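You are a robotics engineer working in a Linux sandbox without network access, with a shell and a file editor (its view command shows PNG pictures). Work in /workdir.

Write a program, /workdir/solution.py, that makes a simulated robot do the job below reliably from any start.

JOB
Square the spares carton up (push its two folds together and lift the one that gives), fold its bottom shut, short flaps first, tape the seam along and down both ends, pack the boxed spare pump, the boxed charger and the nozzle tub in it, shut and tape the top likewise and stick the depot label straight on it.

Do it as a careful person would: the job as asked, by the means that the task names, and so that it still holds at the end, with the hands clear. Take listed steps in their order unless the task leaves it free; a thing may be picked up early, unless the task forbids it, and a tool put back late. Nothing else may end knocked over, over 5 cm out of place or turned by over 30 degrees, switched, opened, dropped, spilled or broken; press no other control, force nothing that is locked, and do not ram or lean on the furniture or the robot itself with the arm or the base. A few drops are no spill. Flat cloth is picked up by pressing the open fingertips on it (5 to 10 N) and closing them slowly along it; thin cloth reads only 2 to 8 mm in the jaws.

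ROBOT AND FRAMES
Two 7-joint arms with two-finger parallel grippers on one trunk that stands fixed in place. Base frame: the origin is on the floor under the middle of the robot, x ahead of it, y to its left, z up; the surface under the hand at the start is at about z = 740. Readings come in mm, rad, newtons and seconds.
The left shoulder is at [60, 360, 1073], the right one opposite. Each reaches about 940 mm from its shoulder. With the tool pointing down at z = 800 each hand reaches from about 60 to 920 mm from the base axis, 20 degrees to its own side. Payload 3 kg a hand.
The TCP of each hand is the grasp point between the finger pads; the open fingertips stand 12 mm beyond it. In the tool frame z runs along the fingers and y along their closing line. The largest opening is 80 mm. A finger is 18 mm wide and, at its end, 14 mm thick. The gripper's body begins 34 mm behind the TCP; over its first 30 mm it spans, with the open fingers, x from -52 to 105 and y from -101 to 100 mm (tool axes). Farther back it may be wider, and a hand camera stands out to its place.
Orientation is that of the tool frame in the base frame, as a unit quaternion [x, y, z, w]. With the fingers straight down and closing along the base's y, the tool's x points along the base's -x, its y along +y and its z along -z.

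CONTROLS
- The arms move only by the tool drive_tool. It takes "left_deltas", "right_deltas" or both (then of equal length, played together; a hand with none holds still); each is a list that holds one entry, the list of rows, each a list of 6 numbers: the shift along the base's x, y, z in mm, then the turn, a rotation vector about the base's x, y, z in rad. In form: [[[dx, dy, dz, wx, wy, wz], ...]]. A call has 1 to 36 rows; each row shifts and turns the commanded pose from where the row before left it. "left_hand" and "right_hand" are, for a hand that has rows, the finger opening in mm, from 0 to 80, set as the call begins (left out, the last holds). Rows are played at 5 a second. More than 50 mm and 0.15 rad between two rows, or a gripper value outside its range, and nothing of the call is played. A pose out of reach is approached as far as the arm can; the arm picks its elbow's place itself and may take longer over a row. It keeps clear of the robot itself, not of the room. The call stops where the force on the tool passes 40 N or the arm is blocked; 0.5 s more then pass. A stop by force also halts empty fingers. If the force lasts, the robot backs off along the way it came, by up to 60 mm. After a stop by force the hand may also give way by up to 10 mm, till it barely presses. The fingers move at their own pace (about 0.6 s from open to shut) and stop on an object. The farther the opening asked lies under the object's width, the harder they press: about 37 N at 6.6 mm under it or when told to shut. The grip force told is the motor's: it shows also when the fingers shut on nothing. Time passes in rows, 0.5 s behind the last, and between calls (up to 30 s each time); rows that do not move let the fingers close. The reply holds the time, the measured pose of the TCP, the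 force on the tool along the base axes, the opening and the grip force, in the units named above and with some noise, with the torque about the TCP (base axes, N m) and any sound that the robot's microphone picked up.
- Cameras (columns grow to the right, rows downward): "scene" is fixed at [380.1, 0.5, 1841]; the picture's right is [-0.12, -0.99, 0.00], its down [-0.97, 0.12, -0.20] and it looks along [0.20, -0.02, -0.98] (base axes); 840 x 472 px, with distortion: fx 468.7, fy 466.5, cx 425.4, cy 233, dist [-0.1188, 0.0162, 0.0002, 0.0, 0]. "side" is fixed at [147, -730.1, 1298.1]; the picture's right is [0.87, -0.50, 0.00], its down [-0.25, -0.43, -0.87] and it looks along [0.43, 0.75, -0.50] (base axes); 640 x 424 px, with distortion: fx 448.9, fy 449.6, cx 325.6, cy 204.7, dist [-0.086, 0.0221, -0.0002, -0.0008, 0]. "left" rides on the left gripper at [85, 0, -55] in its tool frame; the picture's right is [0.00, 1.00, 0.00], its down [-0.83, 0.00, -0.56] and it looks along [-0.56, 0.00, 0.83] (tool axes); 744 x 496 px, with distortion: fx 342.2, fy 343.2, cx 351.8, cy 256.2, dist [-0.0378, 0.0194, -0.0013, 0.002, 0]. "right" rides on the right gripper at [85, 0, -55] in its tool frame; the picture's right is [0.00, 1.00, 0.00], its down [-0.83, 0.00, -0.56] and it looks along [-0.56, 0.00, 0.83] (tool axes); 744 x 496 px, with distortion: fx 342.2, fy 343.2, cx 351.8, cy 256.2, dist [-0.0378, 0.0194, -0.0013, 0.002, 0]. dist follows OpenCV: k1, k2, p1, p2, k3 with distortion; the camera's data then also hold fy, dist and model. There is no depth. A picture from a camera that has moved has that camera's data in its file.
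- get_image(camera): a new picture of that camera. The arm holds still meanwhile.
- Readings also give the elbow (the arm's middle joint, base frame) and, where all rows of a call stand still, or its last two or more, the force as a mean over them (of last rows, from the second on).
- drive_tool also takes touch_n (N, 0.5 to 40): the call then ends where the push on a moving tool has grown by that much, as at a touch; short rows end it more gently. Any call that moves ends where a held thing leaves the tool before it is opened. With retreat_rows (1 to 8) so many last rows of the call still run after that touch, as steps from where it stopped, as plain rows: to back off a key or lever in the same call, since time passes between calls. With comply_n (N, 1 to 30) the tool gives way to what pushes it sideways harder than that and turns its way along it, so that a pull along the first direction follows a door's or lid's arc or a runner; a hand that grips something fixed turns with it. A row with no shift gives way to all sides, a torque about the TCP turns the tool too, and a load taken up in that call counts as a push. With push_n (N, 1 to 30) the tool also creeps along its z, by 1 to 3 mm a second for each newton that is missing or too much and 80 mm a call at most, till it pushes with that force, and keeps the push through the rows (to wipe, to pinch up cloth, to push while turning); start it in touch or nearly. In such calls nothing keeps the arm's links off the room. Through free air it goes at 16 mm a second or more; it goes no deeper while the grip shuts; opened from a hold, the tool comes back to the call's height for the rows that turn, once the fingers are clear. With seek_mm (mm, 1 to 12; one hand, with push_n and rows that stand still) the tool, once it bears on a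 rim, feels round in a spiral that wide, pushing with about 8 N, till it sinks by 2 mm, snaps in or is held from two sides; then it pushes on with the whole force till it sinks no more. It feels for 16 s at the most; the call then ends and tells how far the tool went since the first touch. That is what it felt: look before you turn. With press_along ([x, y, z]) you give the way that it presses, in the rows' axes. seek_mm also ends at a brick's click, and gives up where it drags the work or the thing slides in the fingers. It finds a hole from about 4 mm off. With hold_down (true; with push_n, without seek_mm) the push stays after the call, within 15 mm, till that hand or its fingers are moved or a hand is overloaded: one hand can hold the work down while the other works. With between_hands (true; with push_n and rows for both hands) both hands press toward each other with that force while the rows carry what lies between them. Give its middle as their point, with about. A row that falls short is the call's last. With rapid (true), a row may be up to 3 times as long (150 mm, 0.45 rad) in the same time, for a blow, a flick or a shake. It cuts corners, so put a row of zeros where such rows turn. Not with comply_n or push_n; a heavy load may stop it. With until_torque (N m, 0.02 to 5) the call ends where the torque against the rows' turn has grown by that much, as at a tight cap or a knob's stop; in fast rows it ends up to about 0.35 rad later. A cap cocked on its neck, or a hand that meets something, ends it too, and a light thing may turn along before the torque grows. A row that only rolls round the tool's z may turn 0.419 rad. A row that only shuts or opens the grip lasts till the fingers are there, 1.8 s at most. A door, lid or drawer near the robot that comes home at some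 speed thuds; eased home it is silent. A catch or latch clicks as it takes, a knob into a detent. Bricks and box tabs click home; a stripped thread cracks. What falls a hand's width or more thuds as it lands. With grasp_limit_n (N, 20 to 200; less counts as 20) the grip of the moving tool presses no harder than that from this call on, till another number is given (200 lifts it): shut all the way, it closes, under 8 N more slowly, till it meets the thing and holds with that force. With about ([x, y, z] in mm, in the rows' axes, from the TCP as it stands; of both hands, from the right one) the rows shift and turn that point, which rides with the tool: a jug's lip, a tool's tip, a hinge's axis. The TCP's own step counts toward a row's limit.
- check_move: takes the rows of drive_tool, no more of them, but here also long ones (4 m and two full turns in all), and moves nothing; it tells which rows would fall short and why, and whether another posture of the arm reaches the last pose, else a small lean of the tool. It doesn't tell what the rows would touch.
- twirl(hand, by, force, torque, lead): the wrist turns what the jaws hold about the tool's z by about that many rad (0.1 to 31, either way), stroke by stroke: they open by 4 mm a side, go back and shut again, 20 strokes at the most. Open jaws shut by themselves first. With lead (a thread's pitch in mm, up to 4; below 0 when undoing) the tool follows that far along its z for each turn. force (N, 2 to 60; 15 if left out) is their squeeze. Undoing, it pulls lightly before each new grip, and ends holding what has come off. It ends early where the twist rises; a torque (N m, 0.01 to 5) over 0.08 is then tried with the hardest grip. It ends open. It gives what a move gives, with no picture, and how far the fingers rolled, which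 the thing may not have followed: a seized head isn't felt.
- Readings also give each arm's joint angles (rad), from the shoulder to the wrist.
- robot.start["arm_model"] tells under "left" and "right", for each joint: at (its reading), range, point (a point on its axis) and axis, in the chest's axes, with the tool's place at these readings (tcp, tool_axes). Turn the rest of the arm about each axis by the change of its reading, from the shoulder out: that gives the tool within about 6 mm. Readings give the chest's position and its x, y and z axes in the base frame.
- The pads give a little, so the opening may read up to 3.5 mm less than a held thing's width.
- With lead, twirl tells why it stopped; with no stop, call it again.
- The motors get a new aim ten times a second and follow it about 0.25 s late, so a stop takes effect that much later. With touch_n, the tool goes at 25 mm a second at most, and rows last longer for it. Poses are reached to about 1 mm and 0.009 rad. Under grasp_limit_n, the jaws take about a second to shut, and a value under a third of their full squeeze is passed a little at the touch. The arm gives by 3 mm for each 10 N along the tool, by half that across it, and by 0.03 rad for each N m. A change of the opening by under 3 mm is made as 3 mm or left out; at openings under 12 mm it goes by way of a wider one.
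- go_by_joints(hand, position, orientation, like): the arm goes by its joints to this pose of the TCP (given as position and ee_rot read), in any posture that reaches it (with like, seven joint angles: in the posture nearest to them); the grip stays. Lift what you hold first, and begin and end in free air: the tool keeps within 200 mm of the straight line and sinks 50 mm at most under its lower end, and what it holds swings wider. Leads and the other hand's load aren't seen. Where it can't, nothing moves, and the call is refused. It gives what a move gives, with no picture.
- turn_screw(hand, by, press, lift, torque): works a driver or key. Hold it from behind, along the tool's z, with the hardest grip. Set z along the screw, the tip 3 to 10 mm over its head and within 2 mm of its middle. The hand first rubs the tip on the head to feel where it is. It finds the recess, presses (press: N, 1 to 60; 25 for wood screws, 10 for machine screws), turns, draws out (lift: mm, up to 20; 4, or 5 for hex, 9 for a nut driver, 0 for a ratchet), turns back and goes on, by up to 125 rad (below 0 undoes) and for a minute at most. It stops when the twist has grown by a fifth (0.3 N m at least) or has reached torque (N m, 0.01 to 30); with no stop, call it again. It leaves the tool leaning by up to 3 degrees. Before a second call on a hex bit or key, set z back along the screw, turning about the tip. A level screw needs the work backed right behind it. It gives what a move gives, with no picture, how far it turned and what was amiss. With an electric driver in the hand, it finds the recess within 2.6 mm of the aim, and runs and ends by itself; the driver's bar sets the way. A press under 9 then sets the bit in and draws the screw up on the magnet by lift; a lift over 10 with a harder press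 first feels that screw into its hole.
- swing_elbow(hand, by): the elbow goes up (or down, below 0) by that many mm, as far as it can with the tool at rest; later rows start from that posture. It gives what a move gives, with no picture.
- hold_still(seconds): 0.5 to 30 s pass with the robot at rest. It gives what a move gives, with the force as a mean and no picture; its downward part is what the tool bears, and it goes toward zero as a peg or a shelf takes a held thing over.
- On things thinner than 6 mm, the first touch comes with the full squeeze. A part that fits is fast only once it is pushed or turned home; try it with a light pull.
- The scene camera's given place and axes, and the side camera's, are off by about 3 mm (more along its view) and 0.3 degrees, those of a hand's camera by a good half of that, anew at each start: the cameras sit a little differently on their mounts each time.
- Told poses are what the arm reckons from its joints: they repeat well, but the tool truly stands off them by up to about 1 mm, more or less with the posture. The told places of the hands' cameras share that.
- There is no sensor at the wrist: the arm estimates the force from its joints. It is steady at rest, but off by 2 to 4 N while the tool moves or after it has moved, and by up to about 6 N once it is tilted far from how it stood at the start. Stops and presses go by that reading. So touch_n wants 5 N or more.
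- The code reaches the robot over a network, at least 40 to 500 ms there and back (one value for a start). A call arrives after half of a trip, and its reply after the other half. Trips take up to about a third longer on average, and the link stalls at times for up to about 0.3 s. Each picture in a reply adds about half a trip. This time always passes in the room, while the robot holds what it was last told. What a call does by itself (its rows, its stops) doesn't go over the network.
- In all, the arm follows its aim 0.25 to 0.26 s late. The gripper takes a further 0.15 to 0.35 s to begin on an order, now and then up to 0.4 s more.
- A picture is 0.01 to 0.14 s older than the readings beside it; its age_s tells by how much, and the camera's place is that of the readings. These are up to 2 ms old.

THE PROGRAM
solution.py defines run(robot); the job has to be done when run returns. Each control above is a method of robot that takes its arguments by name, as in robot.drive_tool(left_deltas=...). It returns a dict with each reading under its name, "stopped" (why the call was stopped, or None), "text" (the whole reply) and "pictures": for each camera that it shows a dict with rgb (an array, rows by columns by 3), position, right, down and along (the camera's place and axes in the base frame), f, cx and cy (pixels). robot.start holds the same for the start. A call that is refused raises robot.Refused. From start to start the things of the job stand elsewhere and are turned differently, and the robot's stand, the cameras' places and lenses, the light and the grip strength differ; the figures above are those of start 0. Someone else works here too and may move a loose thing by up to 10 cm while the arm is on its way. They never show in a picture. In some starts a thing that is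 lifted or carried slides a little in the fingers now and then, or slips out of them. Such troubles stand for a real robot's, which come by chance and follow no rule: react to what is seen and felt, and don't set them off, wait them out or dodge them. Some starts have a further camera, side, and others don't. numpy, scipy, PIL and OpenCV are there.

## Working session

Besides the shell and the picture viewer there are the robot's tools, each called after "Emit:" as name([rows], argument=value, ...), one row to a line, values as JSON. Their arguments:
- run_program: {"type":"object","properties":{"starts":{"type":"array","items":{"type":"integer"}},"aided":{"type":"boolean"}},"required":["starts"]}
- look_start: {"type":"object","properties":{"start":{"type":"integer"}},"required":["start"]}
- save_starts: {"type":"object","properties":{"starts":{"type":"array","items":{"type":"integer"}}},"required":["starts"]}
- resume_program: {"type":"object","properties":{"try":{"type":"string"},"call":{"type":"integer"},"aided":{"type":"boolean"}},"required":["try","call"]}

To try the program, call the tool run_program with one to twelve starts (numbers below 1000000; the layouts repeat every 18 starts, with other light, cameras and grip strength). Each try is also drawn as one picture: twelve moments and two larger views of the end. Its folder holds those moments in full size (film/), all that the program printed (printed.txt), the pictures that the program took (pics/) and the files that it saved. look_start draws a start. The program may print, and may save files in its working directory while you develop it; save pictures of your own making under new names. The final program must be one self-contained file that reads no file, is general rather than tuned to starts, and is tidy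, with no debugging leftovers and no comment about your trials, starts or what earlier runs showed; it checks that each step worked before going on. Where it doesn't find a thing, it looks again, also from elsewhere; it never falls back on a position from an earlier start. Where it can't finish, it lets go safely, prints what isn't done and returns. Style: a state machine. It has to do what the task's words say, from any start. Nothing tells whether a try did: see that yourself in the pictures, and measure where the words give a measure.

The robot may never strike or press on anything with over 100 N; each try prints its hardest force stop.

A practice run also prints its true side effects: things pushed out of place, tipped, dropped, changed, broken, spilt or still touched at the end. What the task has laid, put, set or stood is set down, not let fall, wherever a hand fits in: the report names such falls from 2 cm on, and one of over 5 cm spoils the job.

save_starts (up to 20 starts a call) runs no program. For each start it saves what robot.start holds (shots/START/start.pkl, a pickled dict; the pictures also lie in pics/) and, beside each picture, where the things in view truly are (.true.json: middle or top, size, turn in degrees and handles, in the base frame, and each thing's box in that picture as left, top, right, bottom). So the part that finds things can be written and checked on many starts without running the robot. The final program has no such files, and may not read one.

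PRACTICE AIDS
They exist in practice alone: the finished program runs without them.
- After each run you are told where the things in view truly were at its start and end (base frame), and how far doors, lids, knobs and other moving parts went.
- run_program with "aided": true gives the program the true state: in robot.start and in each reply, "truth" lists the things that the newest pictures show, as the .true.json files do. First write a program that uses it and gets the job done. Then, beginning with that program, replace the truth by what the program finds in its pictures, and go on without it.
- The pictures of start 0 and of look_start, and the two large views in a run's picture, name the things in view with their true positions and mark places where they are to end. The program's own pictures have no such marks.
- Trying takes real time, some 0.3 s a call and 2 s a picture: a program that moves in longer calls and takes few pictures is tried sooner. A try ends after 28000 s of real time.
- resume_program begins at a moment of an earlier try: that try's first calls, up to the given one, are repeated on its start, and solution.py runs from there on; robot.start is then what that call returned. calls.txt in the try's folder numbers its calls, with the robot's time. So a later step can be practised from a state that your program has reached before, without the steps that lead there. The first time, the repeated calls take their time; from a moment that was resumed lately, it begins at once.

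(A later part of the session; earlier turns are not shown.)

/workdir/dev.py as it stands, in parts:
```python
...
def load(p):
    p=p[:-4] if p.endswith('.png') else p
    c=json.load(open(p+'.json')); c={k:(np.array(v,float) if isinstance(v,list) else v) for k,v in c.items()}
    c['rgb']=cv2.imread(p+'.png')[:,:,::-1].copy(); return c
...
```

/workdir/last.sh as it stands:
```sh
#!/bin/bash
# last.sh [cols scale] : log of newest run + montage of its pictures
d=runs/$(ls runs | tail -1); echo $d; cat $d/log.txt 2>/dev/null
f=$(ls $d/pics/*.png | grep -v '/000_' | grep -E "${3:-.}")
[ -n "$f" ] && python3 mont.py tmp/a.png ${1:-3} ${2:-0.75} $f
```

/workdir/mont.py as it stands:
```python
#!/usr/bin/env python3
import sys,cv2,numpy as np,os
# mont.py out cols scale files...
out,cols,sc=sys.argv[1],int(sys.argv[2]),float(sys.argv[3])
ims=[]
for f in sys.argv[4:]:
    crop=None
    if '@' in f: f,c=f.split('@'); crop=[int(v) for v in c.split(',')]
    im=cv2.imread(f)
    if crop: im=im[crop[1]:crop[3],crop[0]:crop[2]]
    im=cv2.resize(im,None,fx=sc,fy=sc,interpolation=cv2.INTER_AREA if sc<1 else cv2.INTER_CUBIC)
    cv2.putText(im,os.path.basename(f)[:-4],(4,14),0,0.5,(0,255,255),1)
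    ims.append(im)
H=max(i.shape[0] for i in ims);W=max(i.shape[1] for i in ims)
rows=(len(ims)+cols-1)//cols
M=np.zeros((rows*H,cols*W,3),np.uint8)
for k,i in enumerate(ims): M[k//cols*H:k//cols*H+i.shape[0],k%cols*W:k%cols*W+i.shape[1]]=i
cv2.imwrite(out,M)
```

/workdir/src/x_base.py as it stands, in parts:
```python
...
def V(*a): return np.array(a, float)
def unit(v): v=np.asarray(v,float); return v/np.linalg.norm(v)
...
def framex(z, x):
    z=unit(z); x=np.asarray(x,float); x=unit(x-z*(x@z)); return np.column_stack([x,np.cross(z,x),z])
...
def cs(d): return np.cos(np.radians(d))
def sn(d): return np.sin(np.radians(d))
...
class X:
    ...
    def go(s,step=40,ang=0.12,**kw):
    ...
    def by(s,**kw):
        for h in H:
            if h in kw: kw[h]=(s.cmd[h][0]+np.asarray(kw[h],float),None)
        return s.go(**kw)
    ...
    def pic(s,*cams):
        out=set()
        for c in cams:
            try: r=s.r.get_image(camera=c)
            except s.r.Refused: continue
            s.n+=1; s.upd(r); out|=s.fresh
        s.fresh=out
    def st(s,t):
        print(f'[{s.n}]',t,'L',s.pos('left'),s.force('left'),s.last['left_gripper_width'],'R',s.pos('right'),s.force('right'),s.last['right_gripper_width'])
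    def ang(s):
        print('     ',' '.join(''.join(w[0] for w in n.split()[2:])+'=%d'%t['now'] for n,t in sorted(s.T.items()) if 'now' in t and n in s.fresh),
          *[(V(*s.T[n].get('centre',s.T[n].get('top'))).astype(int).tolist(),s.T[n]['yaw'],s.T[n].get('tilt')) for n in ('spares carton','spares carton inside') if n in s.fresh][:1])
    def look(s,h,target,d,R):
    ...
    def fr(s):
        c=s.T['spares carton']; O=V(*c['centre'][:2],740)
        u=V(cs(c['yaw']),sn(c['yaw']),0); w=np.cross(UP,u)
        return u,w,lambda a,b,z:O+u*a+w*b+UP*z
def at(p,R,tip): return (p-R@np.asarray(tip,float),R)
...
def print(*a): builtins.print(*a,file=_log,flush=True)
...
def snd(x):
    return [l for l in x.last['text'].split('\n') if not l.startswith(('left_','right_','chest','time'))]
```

```bash
cd /workdir && ./last.sh 3 0.9
```

```text
runs/017_start16
[3] at L [ 450.2  450.2 1050.1] [ 0.4 -0.8 -1.4] 80.0 R [ 644.9 -472.3  765.9] [-2.7  0.2 -0.5] 50.1
[5] grip L [ 450.1  450.3 1050. ] [ 0.3 -0.7 -1.4] 80.0 R [ 644.2 -472.1  765.5] [-3.2  0.  -0.3] 22.0
20.9
[6] up L [ 450.2  450.2 1050. ] [ 0.  -1.5 -0.9] 80.0 R [ 644.1 -472.3  966.1] [-1.1  0.7 -4.7] 22.0
{'name': 'red tape gun', 'centre': [691.0, -465.0, 969.0], 'size': [307.0, 125.0, 58.0], 'yaw': -12.0, 'tilt': 0, 'foot_top_z': [940.0, 999.0], 'handles': [[596.0, -463.0, 969.0]]}
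7 work F [-0.4 -3.2 -5.8] M [0.05, 0.26, -0.14] w 22.0 L [ 0.7  0.3 -1.1] c [-0.2  1.5 -0.2] h [-93.6 -16.3  -0.7] e [ 0.2 -1.3  0.7] ["left joints allow a turn about the tool's z of: [5.061, -1.92]", "right joints allow a turn about the tool's z of: [2.967, -4.712]"]
[0.239, 0.712, -0.061, 1.257, 0.307, 2.438, -0.105]
8 hold F [ 1.7 -2.8 -3.7] M [-0.24, -0.07, 0.04] w 22.0 L [-2.5 -0.4  8.1] c [-0.3  1.8 -0.5] h [-94.2 -16.2  -0.6] e [-0.2 -0.8  0.3] ["left joints allow a turn about the tool's z of: [5.061, -2.443]", "right joints allow a turn about the tool's z of: [3.142, -4.538]"]
9 34 F [ 2.  -1.6 -3.3] M [-0.13, -0.08, 0.21] w 22.0 L [-2.5 -0.3  8. ] c [ 0.2  1.7 -0.6] h [-93.4 -15.3  -0.6] e [-0.1 -0.9 -0.2] ["right joints allow a turn about the tool's z of: [2.967, -4.538]"]
10 28 F [ 0.2 -0.7 -3.1] M [-0.05, 0.03, 0.3] w 22.0 L [-2.9 -0.1  8. ] c [-0.4  1.7 -0.6] h [-94.  -15.5  -0.5] e [-0.2 -1.6 -0.8] ["right joints allow a turn about the tool's z of: [2.967, -4.538]"]
11 24 F [ 0.2 -1.9 -1.2] M [-0.08, 0.12, 0.02] w 22.0 L [-2.6 -0.2  8. ] c [-0.2  2.  -0.3] h [-94.1 -16.   -0.4] e [-0.4 -1.   0.3] ["right joints allow a turn about the tool's z of: [2.967, -4.538]"]
12 20 F [ 0.1 -2.9 10.6] M [0.24, -0.13, 0.08] w 22.0 L [-2.3 -0.4  7.6] c [-0.5  1.2 -0.1] h [-93.7 -16.   -0.7] e [ 0.1 -0.6  3.9] ["right joints allow a turn about the tool's z of: [2.967, -4.538]"]
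13 16 F [-1.5 -4.8 22.4] M [0.33, -0.17, 0.08] w 22.0 L [-1.8 -0.4  7.4] c [-0.4  1.5 -0.6] h [-93.6 -15.4  -1.3] e [ 0.7 -1.   7.8] ["right joints allow a turn about the tool's z of: [2.967, -4.538]"]
15 70 F [ 1.2 -1.2 13.4] M [0.52, 0.34, -0.01] w 22.6 L [-2.2 -0.1  7.6] c [-1.5  3.8 -0.2] h [-94.  -17.9  -0.9] e [ 0.7 -0.1  5.6] ["right joints allow a turn about the tool's z of: [2.967, -4.538]"]
16 90 F [-1.7  1.9  7. ] M [0.66, 0.26, 0.26] w 23.1 L [-2.3  0.2  7.8] c [-2.6  4.2 -0.7] h [-94.5 -18.8  -1.6] e [0.2 0.8 3.5] ["right joints allow a turn about the tool's z of: [3.142, -4.363]"]
17 120 F [-1.3 -0.1  8.8] M [0.76, -0.04, 0.08] w 23.1 L [-2.5  0.1  7.9] c [-2.4  4.9 -0.9] h [-94.8 -19.   -0.9] e [ 0.3 -0.   3.3] ["right joints allow a turn about the tool's z of: [3.142, -4.363]"]
18 150 F [-1.4 -1.1  6.4] M [0.8, 0.36, 0.0] w 23.1 L [-2.6  0.1  7.9] c [-2.4  4.4 -0.6] h [-94.7 -19.4  -1.4] e [0.7 0.2 3.5] ["right joints allow a turn about the tool's z of: [3.316, -4.363]"]
20 lift F [-1.  -1.5 -6.5] M [0.0, 0.23, 0.18] w 22.0 L [-2.8  0.3  8.5] c [-1.8  1.2 -0.3] h [-95.3 -15.8  -1.2] e [-0.1 -1.3  0.1] ["right joints allow a turn about the tool's z of: [3.491, -4.363]"]
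22 air F [-1.9  0.  -5.1] M [-0.09, 0.23, 0.12] w 22.0 L [-2.9  0.3  8.6] c [-2.4  1.4 -0.9] h [-96.  -15.4  -1.8] e [ 0.4 -1.5 -0.6] ["right joints allow a turn about the tool's z of: [3.491, -4.363]"]
23 down F [ 0.4 -3.2  7.7] M [-0.22, 0.04, -0.22] w 22.0 L [-1.7 -0.2  7.5] c [-2.   1.7 -0.3] h [-95.9 -16.   -0.9] e [ 0.2 -0.4  3.1] ["right joints allow a turn about the tool's z of: [2.967, -4.712]"]
25 200 F [-0.5 -4.4 -0.5] M [-0.12, -0.14, -0.05] w 22.5 L [-2.2 -0.3  8. ] c [-2.1 -0.2 -0. ] h [-96.  -14.2  -1.2] e [ 0.5 -1.5 -0.3] ["right joints allow a turn about the tool's z of: [2.443, -4.887]"]
26 215 F [-0.3 -1.3  2. ] M [-0.35, -0.11, 0.01] w 22.4 L [-2.2 -0.4  7.9] c [-2.  -0.9 -0.2] h [-96.4 -14.9  -1.7] e [ 0.3 -1.7  0.2] ["right joints allow a turn about the tool's z of: [2.094, -5.061]"]
28 222 F [ 0.5 -5.4 10.1] M [-0.31, 0.02, -0.29] w 22.0 L [-1.6 -0.9  7.6] c [-2.3  0.5 -0.5] h [-95.4 -16.1  -1.3] e [ 0.2 -1.9  3.5] ["right joints allow a turn about the tool's z of: [1.92, -5.236]"]
29 off F [-1.  -2.9 -5. ] M [0.01, 0.18, -0.13] w 22.0 L [-2.6  0.7  8.4] c [-2.7  0.5 -0.5] h [-95.6 -16.2  -2.1] e [-0.1 -1.7 -0.6] ["right joints allow a turn about the tool's z of: [2.793, -5.061]"]
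['boxed spare pump', 'boxed charger', 'nozzle tub', 'depot label', 'label feeder', 'red tape gun']
```

View /workdir/tmp/a.png

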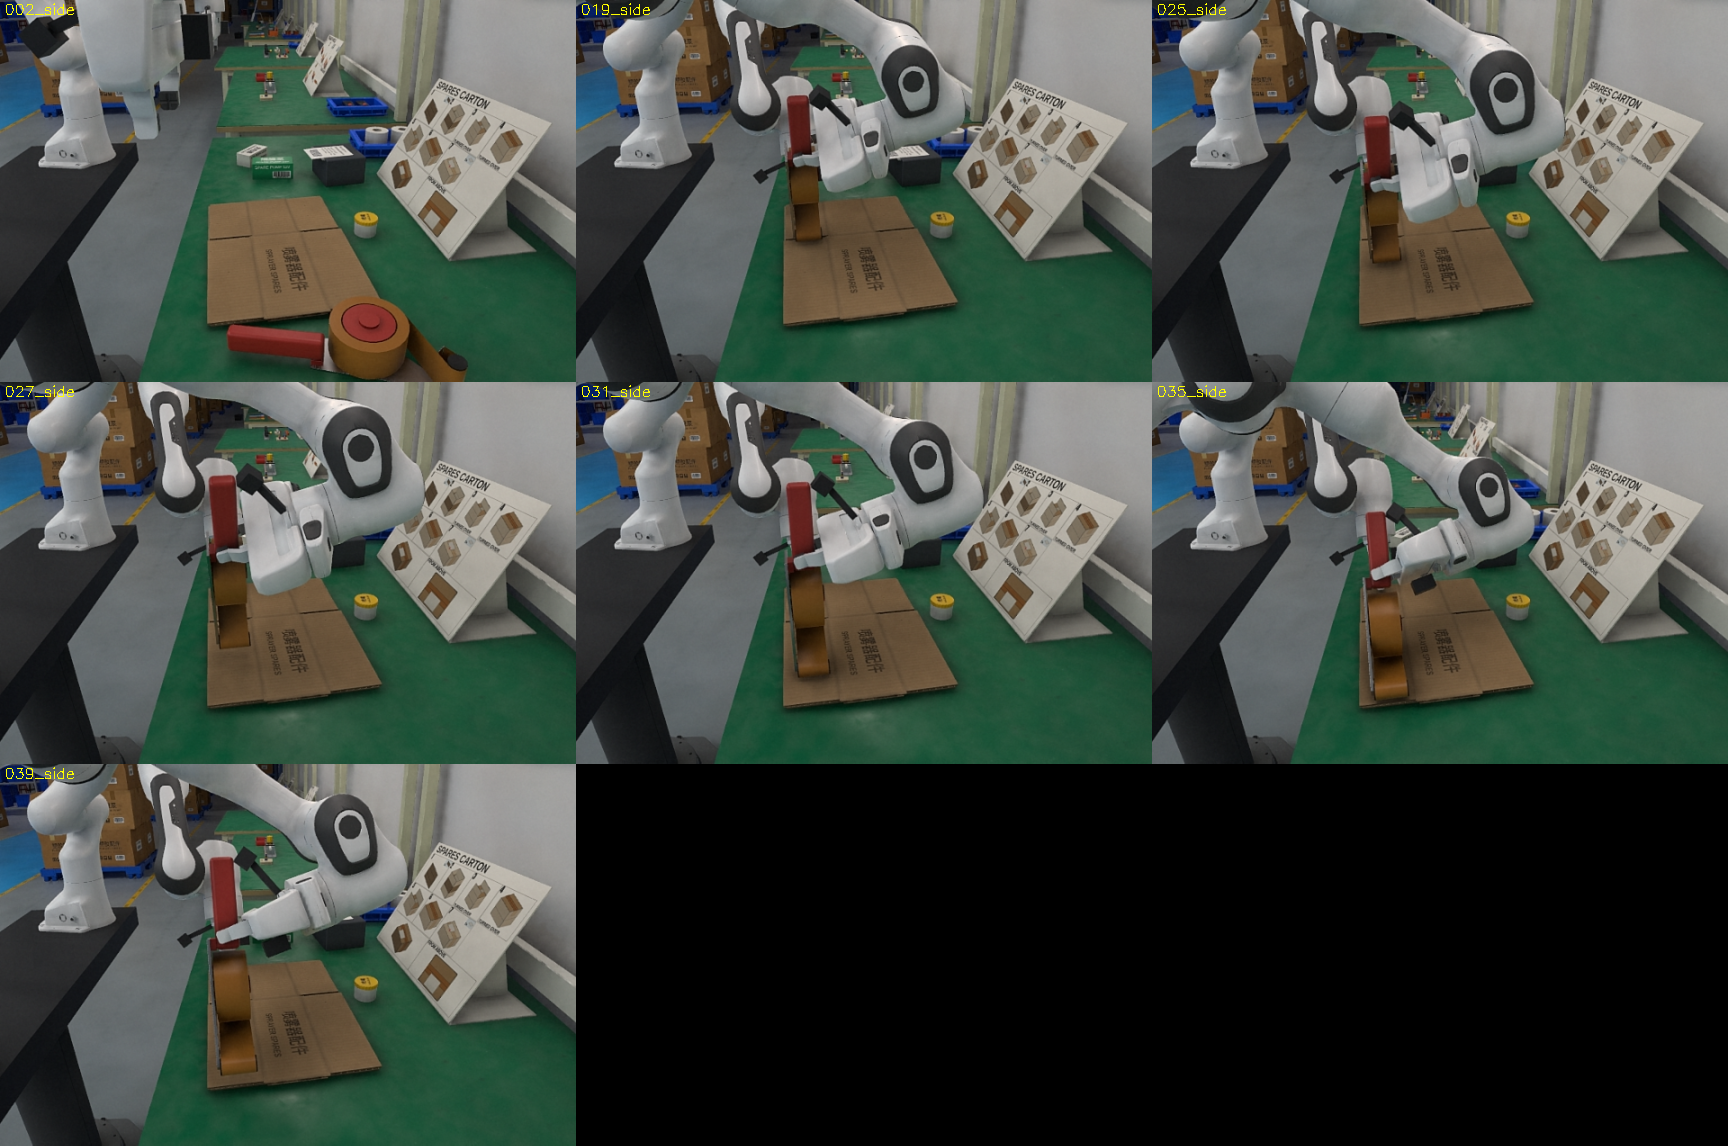

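View /workdir/runs/017_start16/film.png

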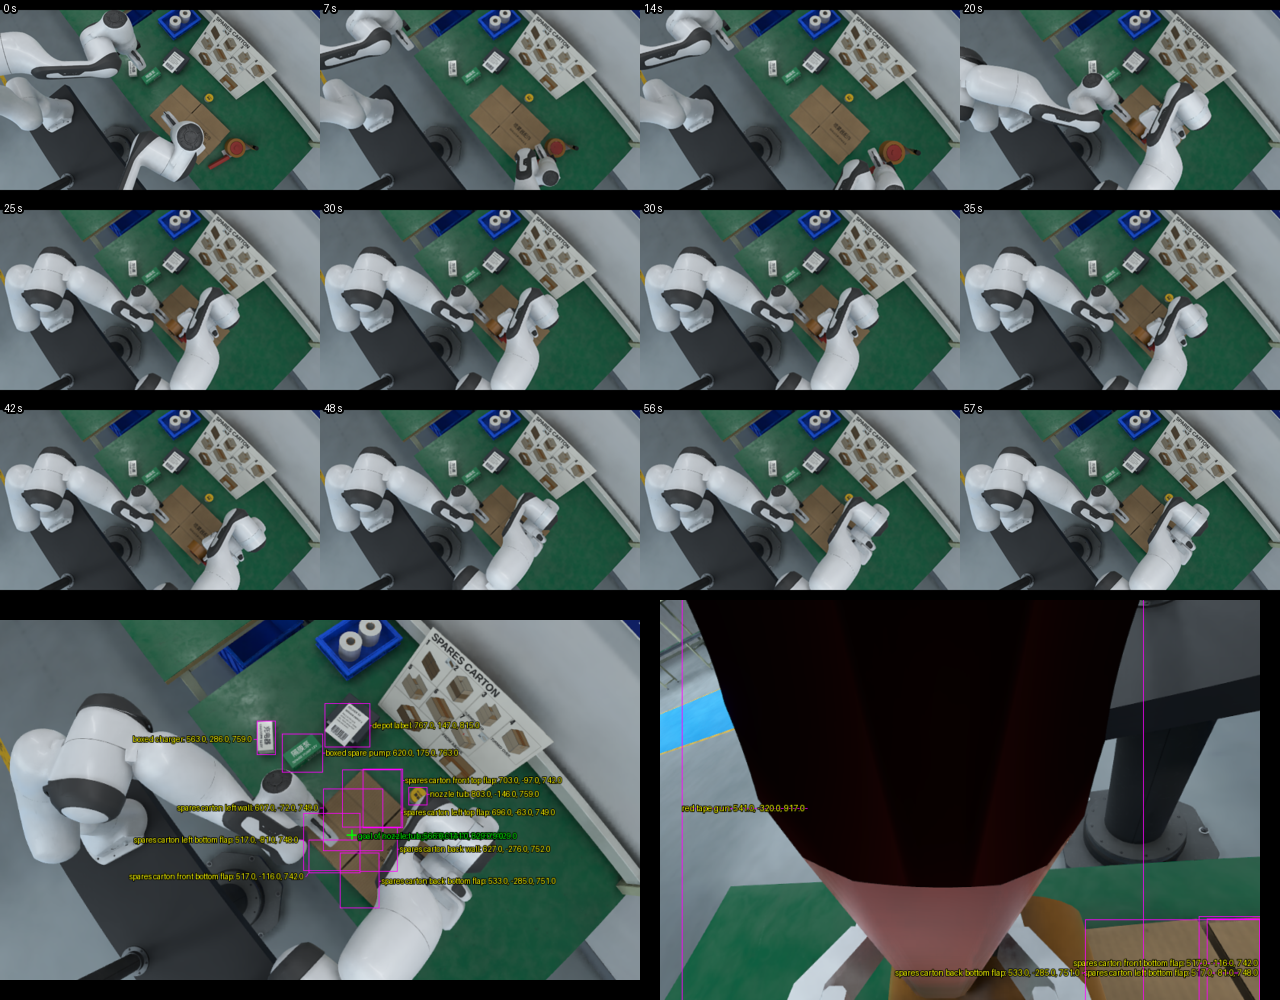

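```bash
cd /workdir && cat >> dev.py <<'EOF'
import glob
def truth(k):
    T={}
    for f in sorted(glob.glob(f'/workdir/shots/{k}/pics/*.true.json')):
        d=json.load(open(f)); d=d if isinstance(d,list) else d['things']
        for t in d: T[t['name']]=t
    return T
EOF
cat > tmp/map.py <<'EOF'
import sys; sys.path.insert(0,'/workdir')
from dev import *
ims=[]
s=0.36
def px(p): return (int((480-p[1])*s),int((1000-p[0])*s))
for k in range(18):
    T=truth(k); im=np.full((int(680*s),int(1300*s),3),255,np.uint8)
    for x in (400,500,600,700,800,900): cv2.line(im,px((x,480)),px((x,-820)),(225,225,225))
    for y in range(-800,500,100): cv2.line(im,px((1000,y)),px((300,y)),(225,225,225) if y else (150,150,150))
    def rect(t,x0,x1,y0,y1,col):
        a=np.radians(t['yaw']); u=np.array([np.cos(a),np.sin(a)]); w=np.array([-u[1],u[0]]); c=np.array(t['centre'][:2])
        cv2.fillPoly(im,[np.array([px(c+u*i+w*j) for i,j in((x0,y0),(x1,y0),(x1,y1),(x0,y1))])],col)
    for n,t in T.items():
        if n=='spares carton': rect(t,-120,290,-135,135,(120,170,200)); rect(t,-120,290,-50,50,(90,140,180))
        elif 'gun' in n: rect(t,-154,-24,-26,-4,(0,0,220)); rect(t,-20,88,-46,64,(0,140,220)); rect(t,88,153,-62,-20,(80,80,80))
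        elif 'carton' not in n and 'label'!=n[-5:]:
            a,b=t['size'][:2]; rect(t,-a/2,a/2,-b/2,b/2,{'boxed spare pump':(0,160,0),'boxed charger':(200,160,160),'nozzle tub':(0,220,220)}.get(n,(0,0,0)))
    cv2.putText(im,str(k),(5,18),0,0.6,(0,0,255)); cv2.rectangle(im,(0,0),im.shape[1::-1],(0,0,0)); ims.append(im)
cv2.imwrite('tmp/a.png',np.vstack([np.hstack(ims[i:i+3]) for i in range(0,18,3)]))
EOF
python3 tmp/map.py
```

```text
(no output)
```

View /workdir/tmp/a.png

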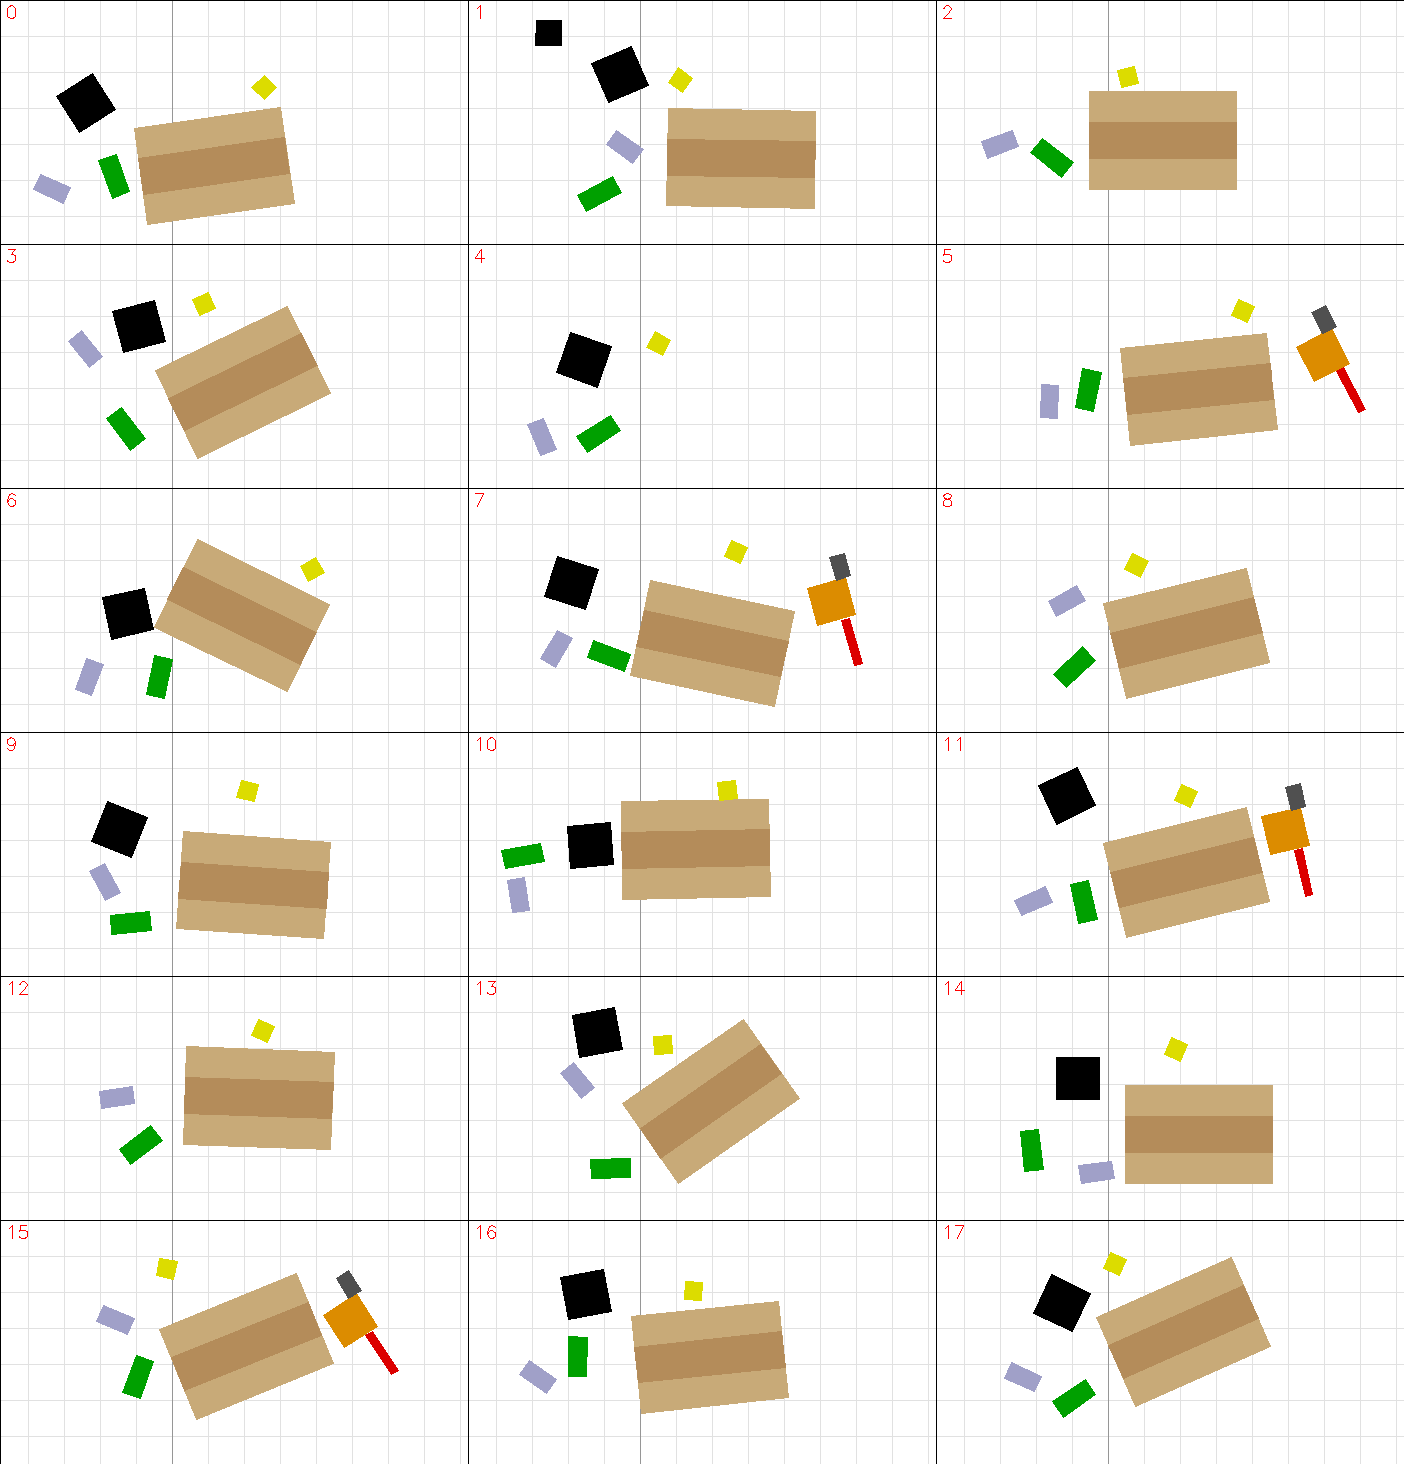

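```bash
cd /workdir && tail -3 runs/014_start16/calls.txt; head -3 runs/014_start16/calls.txt
sed -i "s/('left_','right_','chest','time')/('left','right','chest','time')/" src/x_base.py
cat >> src/x_base.py <<'EOF'
def jn(x): print('   q',np.round(x.last['left_joint angles'],2).tolist(),np.round(x.last['right_joint angles'],2).tolist())
def parts(x):
    for n,t in sorted(x.T.items()):
        if 'carton' in n and n in x.fresh: print('     ',n[14:],t.get('centre',t.get('top')),t.get('pivot',t.get('yaw')),t.get('axis',t.get('tilt')),t.get('now'))
EOF
cat src/x_base.py - > solution.py <<'EOF'
def run(robot):
    x=X(robot); x.pic('side')
    u,w,P=x.fr(); g=15
    def hands(C,u,roll,half,sh=0):
        w=np.cross(UP,u); c=UP*cs(roll)+w*sn(roll); o={}
        for h,s in (('left',1),('right',-1)):
            R=framex(s*u*cs(g)-c*sn(g),c); o[h]=at(C-s*u*half,R,(9,0,12))
        return o
    def seq(L): return {h:[o[h] for o in L] for h in H}
    def ly(t,gap): return hands(P(130*cs(t),0,3+130*sn(t)),u,-45,120+3.5/sn(t)+27*cs(t)/sn(t)+gap)
    x.by(right=UP*120)
    x.go(**hands(P(50,0,260),u,-45,210),left_hand=50,right_hand=50,ang=0.08); x.st('pre'); jn(x)
    x.go(**ly(64,30)); x.st('near'); jn(x); x.ang(); x.pic('side')
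    x.go(**seq([ly(64,3),ly(70,1),ly(80,1),ly(90,1)]),step=8); x.st('sq'); x.ang()
    x.go(**ly(90,-4),step=3); x.st('squeeze'); x.ang(); x.pic('side')
    C=P(0,0,133); u2=V(0,-1,0)
    x.go(**hands(C+UP*70,u,-45,119.5),step=15); x.st('lift'); x.ang()
    C2=V(530+45,-200,740+135.5)
    x.go(**seq([hands((C+UP*70)*(1-k)+(C2+UP*70)*k,unit(u*(1-k)+u2*k),-45+90*k,119.5) for k in np.linspace(0,1,25)[1:]]),ang=0.08); x.st('turned'); jn(x); x.pic('side'); x.ang(); parts(x)
    x.go(**hands(C2+UP*2,u2,45,119.5),step=10); x.st('down'); x.ang()
    x.go(**seq([hands(C2+UP*2,u2,45,135)]),step=3); x.go(**hands(C2+UP*2,u2,45,200),step=15); x.st('open'); x.pic('scene','side'); x.ang(); parts(x)
EOF
```

```text
49 232.6 s drive_tool
50 233.0 s get_image
51 249.1 s hold_still
1 5.2 s drive_tool
2 7.5 s drive_tool
3 11.0 s drive_tool
```

Emit:
resume_program(try="014_start16", call=51, aided=true)

```text
start 16: the program ran to its end; ended at 284 s after 16 calls; force stops 1, the hardest at 46 N; side effects: none; picture: runs/018_start16/film.png
truly, at the start (base frame, mm): spares carton middle [610.0, -107.0, 742.0], turned -84.0 degrees; boxed spare pump middle [620.0, 175.0, 763.0], turned -1.0 degrees; spares carton inside top [566.0, -111.0, 828.0], turned -84.0 degrees; boxed charger middle [563.0, 286.0, 759.0], turned -125.0 degrees; nozzle tub middle [803.0, -146.0, 759.0], turned 87.0 degrees; depot label middle [767.0, 147.0, 815.0], turned -79.0 degrees; spares carton front bottom flap middle [517.0, -116.0, 742.0], turned to 0.0 degrees (shut 90.0, open 0.0); spares carton left bottom flap middle [517.0, -81.0, 749.0], turned to 0.0 degrees (shut 90.0, open 0.0); spares carton back bottom flap middle [533.0, -285.0, 752.0], turned to 0.0 degrees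 (shut 90.0, open 0.0); spares carton left wall middle [606.0, -72.0, 749.0], turned to 2.0 degrees (shut 90.0, open 0.0); spares carton back wall middle [627.0, -276.0, 752.0], turned to 178.0 degrees (shut 90.0, open 0.0); spares carton right bottom flap middle [541.0, -319.0, 745.0], turned to -0.0 degrees (shut 90.0, open 0.0); spares carton right wall middle [630.0, -311.0, 745.0], turned to 2.0 degrees (shut 90.0, open 0.0); label feeder middle [793.0, 152.0, 777.0], turned -79.0 degrees; spares carton left top flap middle [696.0, -63.0, 749.0], turned to 0.0 degrees (shut 90.0, open 0.0); spares carton front top flap middle [703.0, -97.0, 742.0], turned to 0.0 degrees (shut 90.0, open 0.0)
truly, at the end (base frame, mm): spares carton middle [443.0, -194.0, 876.0], turned -90.0 degrees; boxed spare pump middle [620.0, 175.0, 763.0], turned -1.0 degrees; spares carton inside top [530.0, -194.0, 921.0], turned -90.0 degrees; boxed charger middle [563.0, 286.0, 759.0], turned -125.0 degrees; nozzle tub middle [803.0, -146.0, 759.0], turned 87.0 degrees; depot label middle [767.0, 147.0, 815.0], turned -79.0 degrees; spares carton left wall middle [529.0, -74.0, 876.0], turned to 88.4 degrees (shut 90.0, open 0.0); spares carton right wall middle [531.0, -318.0, 876.0], turned to 88.4 degrees (shut 90.0, open 0.0); spares carton left top flap middle [529.0, -75.0, 787.0], turned to 1.3 degrees (shut 90.0, open 0.0); spares carton right top flap middle [531.0, -318.0, 787.0], turned to -0.0 degrees (shut 90.0, open 0.0); spares carton left bottom flap middle [529.0, -74.0, 966.0], turned to 0.0 degrees (shut 90.0, open 0.0); spares carton right bottom flap middle [531.0, -318.0, 966.0], turned to -0.0 degrees (shut 90.0, open 0.0); red tape gun middle [691.0, -466.0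, 769.0], turned -12.0 degrees; spares carton back wall middle [617.0, -197.0, 876.0], turned to 91.6 degrees (shut 90.0, open 0.0); spares carton back top flap middle [618.0, -197.0, 783.0], turned to -1.1 degrees (shut 90.0, open 0.0); spares carton back bottom flap middle [617.0, -197.0, 970.0], turned to 0.0 degrees (shut 90.0, open 0.0)
truly, parts that move: spares carton front bottom flap turns from 90 (shut) to 0 (open) degrees: 0 at the start, 0 to 1 on the way, 1 at the end; spares carton left bottom flap turns from 90 (shut) to 0 (open) degrees: 0 at the start, 0 to 0 on the way, 0 at the end; spares carton back bottom flap turns from 90 (shut) to 0 (open) degrees: 0 at the start, 0 to 0 on the way, 0 at the end; spares carton left wall turns from 90 (shut) to 0 (open) degrees: 2 at the start, 2 to 135 on the way, 88.4 at the end; spares carton back wall turns from 90 (shut) to 0 (open) degrees: 178 at the start, 45 to 178 on the way, 91.6 at the end; spares carton right bottom flap turns from 90 (shut) to 0 (open) degrees: -0 at the start, -0 to -0 on the way, -0 at the end; spares carton right wall turns from 90 (shut) to 0 (open) degrees: 2 at the start, 2 to 135 on the way, 88.4 at the end; spares carton left top flap turns from 90 (shut) to 0 (open) degrees: 0 at the start, 0 to 7.3 on the way, 1.3 at the end
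```

```bash
cd /workdir && ./last.sh 3 0.8
```

```text
runs/018_start16
[3] pre L [605.8  86.  997.1] [ 1.2  1.7 -0.2] 50.1 R [ 628.3 -364.1  995.8] [-3.7  2.2 -1.7] 50.1
   q [-0.16, 0.28, 0.41, 2.22, 1.78, 1.06, -0.18] [-0.26, 0.41, -0.12, 2.0, 1.3, 1.61, -0.1]
[4] near L [608.2  36.2 857.4] [1.  1.6 0.8] 50.1 R [ 626.4 -327.2  855.6] [-3.6  1.6 -3.1] 50.1
   q [-0.06, 0.66, 0.4, 2.06, 1.87, 0.99, -0.45] [-0.21, 0.69, -0.09, 1.95, 1.38, 1.53, -0.31]
      bbf=0 btf=-1 bw=116 ftf=1 lbf=0 ltf=1 lw=64 rbf=0 rtf=0 rw=64 ([611, -90, 742], -87.0, 0)
[6] sq L [607.7  50.8 870.5] [ 0.9  1.6 -0.1] 50.1 R [ 620.3 -228.3  869.1] [-5.8  1.8 -3.8] 50.1
      bbf=0 btf=-1 bw=90 fbf=1 ftf=1 lbf=0 ltf=1 lw=89 rbf=0 rtf=0 rw=89 ([610, -90, 742], -87.0, 0)
[7] squeeze L [608.5  47.8 870.5] [0.  6.4 0.7] 50.1 R [ 620.6 -226.3  869.4] [-5.  -1.  -4.2] 50.1
      bbf=0 btf=-1 bw=90 fbf=1 ftf=1 lbf=0 ltf=1 lw=90 rbf=0 rtf=0 rw=90 ([611, -90, 742], -87.0, 0)
[9] lift L [609.   48.3 939.5] [ 1.3  5.  -0.7] 50.1 R [ 620.9 -226.1  938.4] [-3.2 -0.4 -4.3] 50.1
      bbf=0 btf=-1 bw=90 ftf=1 lbf=0 ltf=1 lw=89 rbf=0 rtf=0 rw=89 ([611, -89, 811], -87.0, 0)
  OFF 10 right 3.6 0.0 [-0.173, 0.527, -0.176, 1.962, 1.094, 1.785, 1.34]
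[10] turned L [571.8 -62.3 942.6] [ 2.5  6.  -0.2] 50.1 R [ 569.6 -336.7  941.7] [-2.  -2.1 -1.8] 50.1
   q [0.02, 0.62, 0.47, 1.91, 1.47, 1.08, 1.49] [-0.17, 0.53, -0.18, 1.96, 1.09, 1.78, 1.34]
      bbf=0 btf=-1 bw=90 fbf=1 ftf=1 lbf=0 ltf=1 lw=89 rbf=0 rtf=0 rw=89 ([442, -197, 943], -91.0, 89)
       [442.0, -197.0, 943.0] -91.0 89 None
      back bottom flap [614.0, -201.0, 1041.0] [615.0, -201.0, 997.0] [-0.01, -1.0, -0.02] 0.0
      back top flap [619.0, -199.0, 853.0] [617.0, -199.0, 896.0] [0.01, 1.0, 0.02] -1.1
      back wall [616.0, -200.0, 947.0] [613.0, -320.0, 945.0] [-0.02, -0.02, 1.0] 90.5
      front bottom flap [441.0, -199.0, 1037.0] [441.0, -198.0, 994.0] [0.01, 1.0, 0.02] 1.0
      front top flap [445.0, -196.0, 850.0] [443.0, -196.0, 893.0] [-0.01, -1.0, -0.02] 1.1
      left bottom flap [529.0, -78.0, 1037.0] [530.0, -78.0, 994.0] [1.0, -0.02, 0.02] 0.0
      left top flap [532.0, -76.0, 857.0] [532.0, -76.0, 900.0] [-1.0, 0.02, -0.02] 1.3
      left wall [531.0, -77.0, 947.0] [616.0, -80.0, 949.0] [-0.02, -0.02, 1.0] 89.5
      right bottom flap [526.0, -322.0, 1033.0] [527.0, -321.0, 990.0] [-1.0, 0.02, -0.02] -0.0
      right top flap [530.0, -319.0, 853.0] [529.0, -320.0, 897.0] [1.0, -0.02, 0.02] -0.0
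      right wall [528.0, -320.0, 943.0] [443.0, -317.0, 942.0] [-0.02, -0.02, 1.0] 89.5
[12] down L [572.4 -60.1 874.4] [ 1.3 10.1  0.8] 50.1 R [ 571.4 -334.5  874.2] [-1.7 -5.2 -1.3] 50.1
      bbf=0 btf=-1 bw=90 fbf=1 ftf=1 lbf=0 ltf=1 lw=89 rbf=0 rtf=0 rw=89 ([444, -196, 878], -90.0, 90)
[14] open L [571.1  16.1 874.9] [ 2.1 -0.3 -1.3] 50.1 R [ 571.  -411.1  874. ] [-3.5  3.2 -4. ] 50.1
      bbf=0 btf=-1 bw=91 lbf=0 ltf=1 lw=88 rbf=0 rtf=0 rw=88 ([443, -194, 876], -90.0, 90)
       [443.0, -194.0, 876.0] -90.0 90 None
      back bottom flap [617.0, -197.0, 970.0] [617.0, -197.0, 927.0] [0.01, -1.0, 0.0] 0.0
      back top flap [618.0, -197.0, 783.0] [617.0, -197.0, 826.0] [-0.01, 1.0, 0.0] -1.1
      back wall [617.0, -197.0, 876.0] [616.0, -317.0, 876.0] [0.0, 0.0, 1.0] 91.6
      inside [530.0, -194.0, 921.0] -90.0 None None
      left bottom flap [529.0, -74.0, 966.0] [529.0, -74.0, 923.0] [1.0, -0.02, 0.0] 0.0
      left top flap [529.0, -75.0, 787.0] [529.0, -74.0, 830.0] [-1.0, 0.02, 0.0] 1.3
      left wall [529.0, -74.0, 876.0] [614.0, -77.0, 876.0] [0.0, 0.0, 1.0] 88.4
      right bottom flap [531.0, -318.0, 966.0] [531.0, -318.0, 923.0] [-1.0, 0.02, 0.0] -0.0
      right top flap [531.0, -318.0, 787.0] [531.0, -318.0, 830.0] [1.0, -0.02, 0.0] -0.0
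      right wall [531.0, -318.0, 876.0] [446.0, -314.0, 876.0] [0.0, 0.0, 1.0] 88.4
```

View /workdir/tmp/a.png

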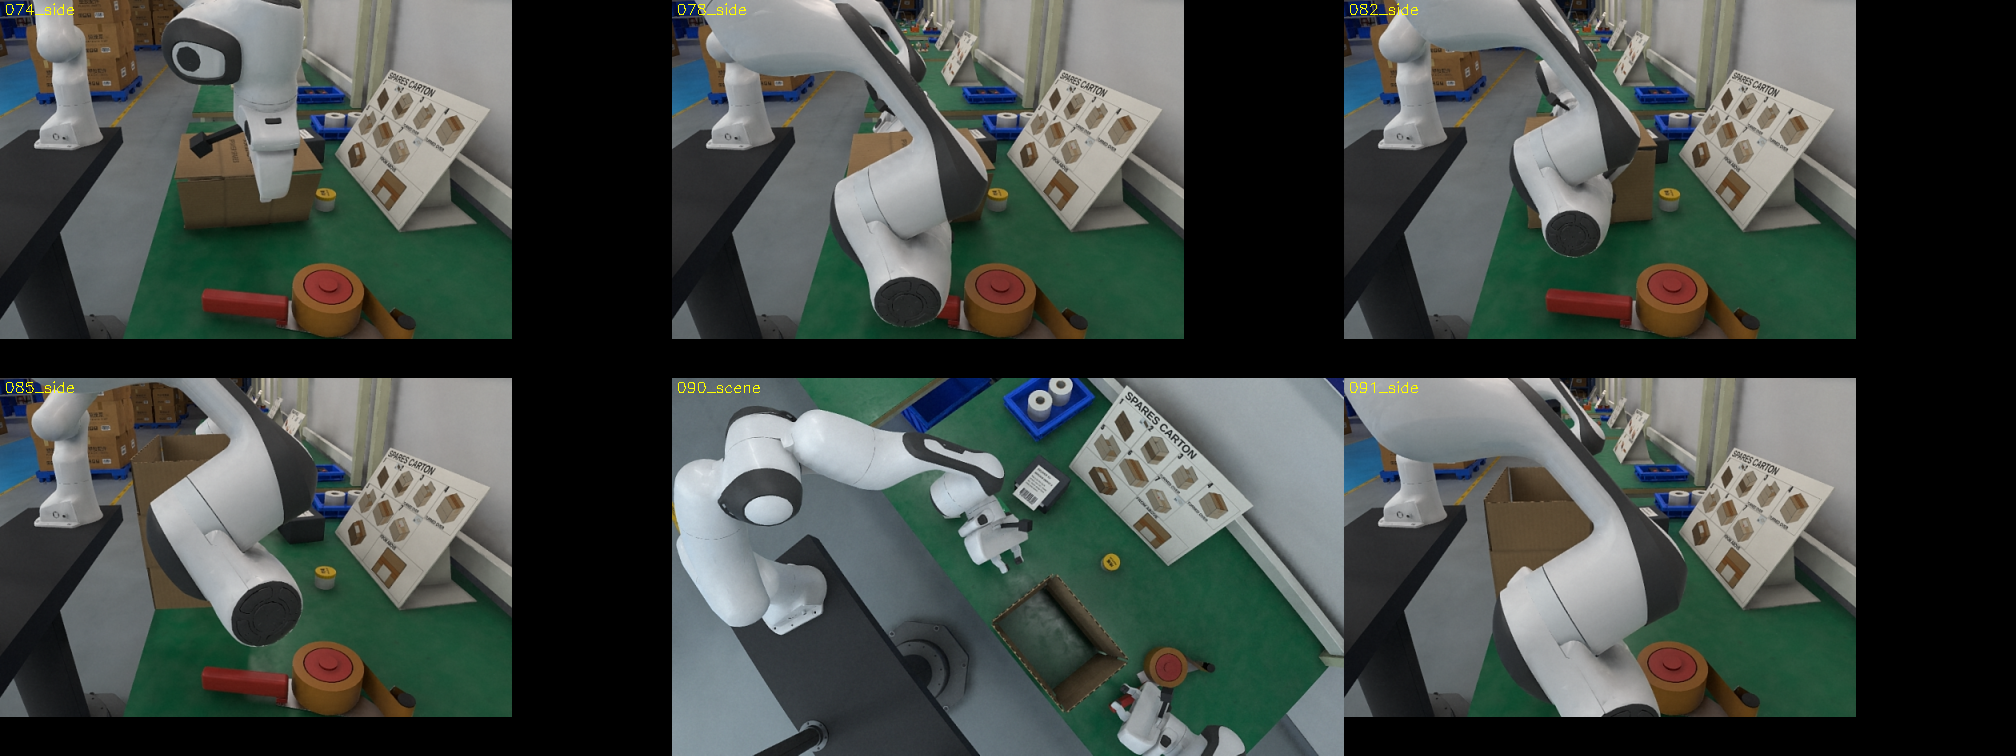

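```bash
cd /workdir && tail -1 runs/018_start16/calls.txt
cat src/x_base.py - > solution.py <<'EOF'
def run(robot):
    x=X(robot); x.pic('side','scene')
    u=V(0,-1,0); v=V(1,0,0); C=V(530,-196,923)
    def P(a,b,z): return C+u*a+v*b+UP*z
    def R(h,lean): return framex(-UP*cs(lean)+(1 if h=='left' else -1)*u*sn(lean),-v)
    def tip(h,a,r,lean):
        s=-1 if h=='left' else 1
        return at(P(s*(122-r*sn(a)+2*cs(a)),26,r*cs(a)+2*sn(a)),R(h,lean),(0,s*14*(1 if a<90-lean else -1),12))
    x.by(left=UP*150,right=UP*150)
    x.go(**{h:tip(h,-20,62,30) for h in H},left_hand=0,right_hand=0,ang=0.08); x.st('pre'); x.pic('side'); x.ang()
    for A in ((0,15,30),(45,58),):
        x.go(**{h:[tip(h,a,60,30) for a in A] for h in H},step=10); x.st(A); x.ang()
    x.go(**{h:[tip(h,a,36,30) for a in (65,75,90)] for h in H},step=10); x.st(90); x.ang(); x.pic('side')
    x.by(left=UP*100-u*150,right=UP*100+u*20); x.st('rel'); x.ang(); x.pic('side','scene')
    for a in (110,130,150):
        x.go(right=[tip('right',30,90,0)]+[tip('right',b,50,0) for b in (60,85)]+[tip('right',b,35,0) for b in (100,a)],step=10); x.st(a); x.ang()
        x.by(right=UP*100); x.st('rel'); x.ang()
    x.by(right=u*200); x.pic('side','scene'); x.ang()
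EOF
```

```text
67 283.6 s get_image
```

Emit:
resume_program(try="018_start16", call=67, aided=true)

```text
start 16: the program ran to its end; ended at 325 s after 21 calls; force stops 1, the hardest at 50 N; side effects: none; picture: runs/019_start16/film.png
truly, at the start (base frame, mm): spares carton middle [610.0, -107.0, 742.0], turned -84.0 degrees; boxed spare pump middle [620.0, 175.0, 763.0], turned -1.0 degrees; spares carton inside top [566.0, -111.0, 828.0], turned -84.0 degrees; boxed charger middle [563.0, 286.0, 759.0], turned -125.0 degrees; nozzle tub middle [803.0, -146.0, 759.0], turned 87.0 degrees; depot label middle [767.0, 147.0, 815.0], turned -79.0 degrees; spares carton front bottom flap middle [517.0, -116.0, 742.0], turned to 0.0 degrees (shut 90.0, open 0.0); spares carton left bottom flap middle [517.0, -81.0, 749.0], turned to 0.0 degrees (shut 90.0, open 0.0); spares carton back bottom flap middle [533.0, -285.0, 752.0], turned to 0.0 degrees (shut 90.0, open 0.0); spares carton left wall middle [606.0, -72.0, 749.0], turned to 2.0 degrees (shut 90.0, open 0.0); spares carton back wall middle [627.0, -276.0, 752.0], turned to 178.0 degrees (shut 90.0, open 0.0); spares carton right bottom flap middle [541.0, -319.0, 745.0], turned to -0.0 degrees (shut 90.0, open 0.0); spares carton right wall middle [630.0, -311.0, 745.0], turned to 2.0 degrees (shut 90.0, open 0.0); label feeder middle [793.0, 152.0, 777.0], turned -79.0 degrees; spares carton left top flap middle [696.0, -63.0, 749.0], turned to 0.0 degrees (shut 90.0, open 0.0); spares carton front top flap middle [703.0, -97.0, 742.0], turned to 0.0 degrees (shut 90.0, open 0.0)
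truly, at the end (base frame, mm): spares carton middle [444.0, -174.0, 876.0], turned -87.0 degrees; boxed spare pump middle [620.0, 175.0, 763.0], turned -1.0 degrees; spares carton inside top [530.0, -169.0, 921.0], turned -87.0 degrees; boxed charger middle [563.0, 286.0, 759.0], turned -125.0 degrees; nozzle tub middle [803.0, -146.0, 759.0], turned 87.0 degrees; depot label middle [767.0, 147.0, 815.0], turned -79.0 degrees; spares carton left bottom flap middle [525.0, -81.0, 954.0], turned to 44.5 degrees (shut 90.0, open 0.0); spares carton left wall middle [525.0, -51.0, 876.0], turned to 87.7 degrees (shut 90.0, open 0.0); spares carton back bottom flap middle [618.0, -172.0, 970.0], turned to -0.0 degrees (shut 90.0, open 0.0); spares carton front bottom flap middle [443.0, -174.0, 970.0], turned to -1.5 degrees (shut 90.0, open 0.0); spares carton right bottom flap middle [536.0, -255.0, 941.0], turned to 65.5 degrees (shut 90.0, open 0.0); spares carton right wall middle [537.0, -294.0, 876.0], turned to 87.7 degrees (shut 90.0, open 0.0); spares carton left top flap middle [525.0, -52.0, 787.0], turned to 1.3 degrees (shut 90.0, open 0.0); spares carton back wall middle [617.0, -172.0, 876.0], turned to 92.3 degrees (shut 90.0, open 0.0); red tape gun middle [691.0, -466.0, 769.0], turned -12.0 degrees; spares carton right top flap middle [536.0, -294.0, 787.0], turned to -0.0 degrees (shut 90.0, open 0.0)
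truly, parts that move: spares carton front bottom flap turns from 90 (shut) to 0 (open) degrees: 0 at the start, -1.7 to 1 on the way, -1.5 at the end; spares carton left bottom flap turns from 90 (shut) to 0 (open) degrees: 0 at the start, 0 to 86.6 on the way, 44.5 at the end; spares carton back bottom flap turns from 90 (shut) to 0 (open) degrees: 0 at the start, 0 to 0 on the way, -0 at the end; spares carton left wall turns from 90 (shut) to 0 (open) degrees: 2 at the start, 2 to 90.6 on the way, 87.7 at the end; spares carton back wall turns from 90 (shut) to 0 (open) degrees: 178 at the start, 89.4 to 178 on the way, 92.3 at the end; spares carton right bottom flap turns from 90 (shut) to 0 (open) degrees: -0 at the start, -0 to 125.7 on the way, 65.5 at the end; spares carton right wall turns from 90 (shut) to 0 (open) degrees: 2 at the start, 2 to 90.6 on the way, 87.7 at the end; spares carton left top flap turns from 90 (shut) to 0 (open) degrees: 0 at the start, 0 to 1.3 on the way, 1.3 at the end
```

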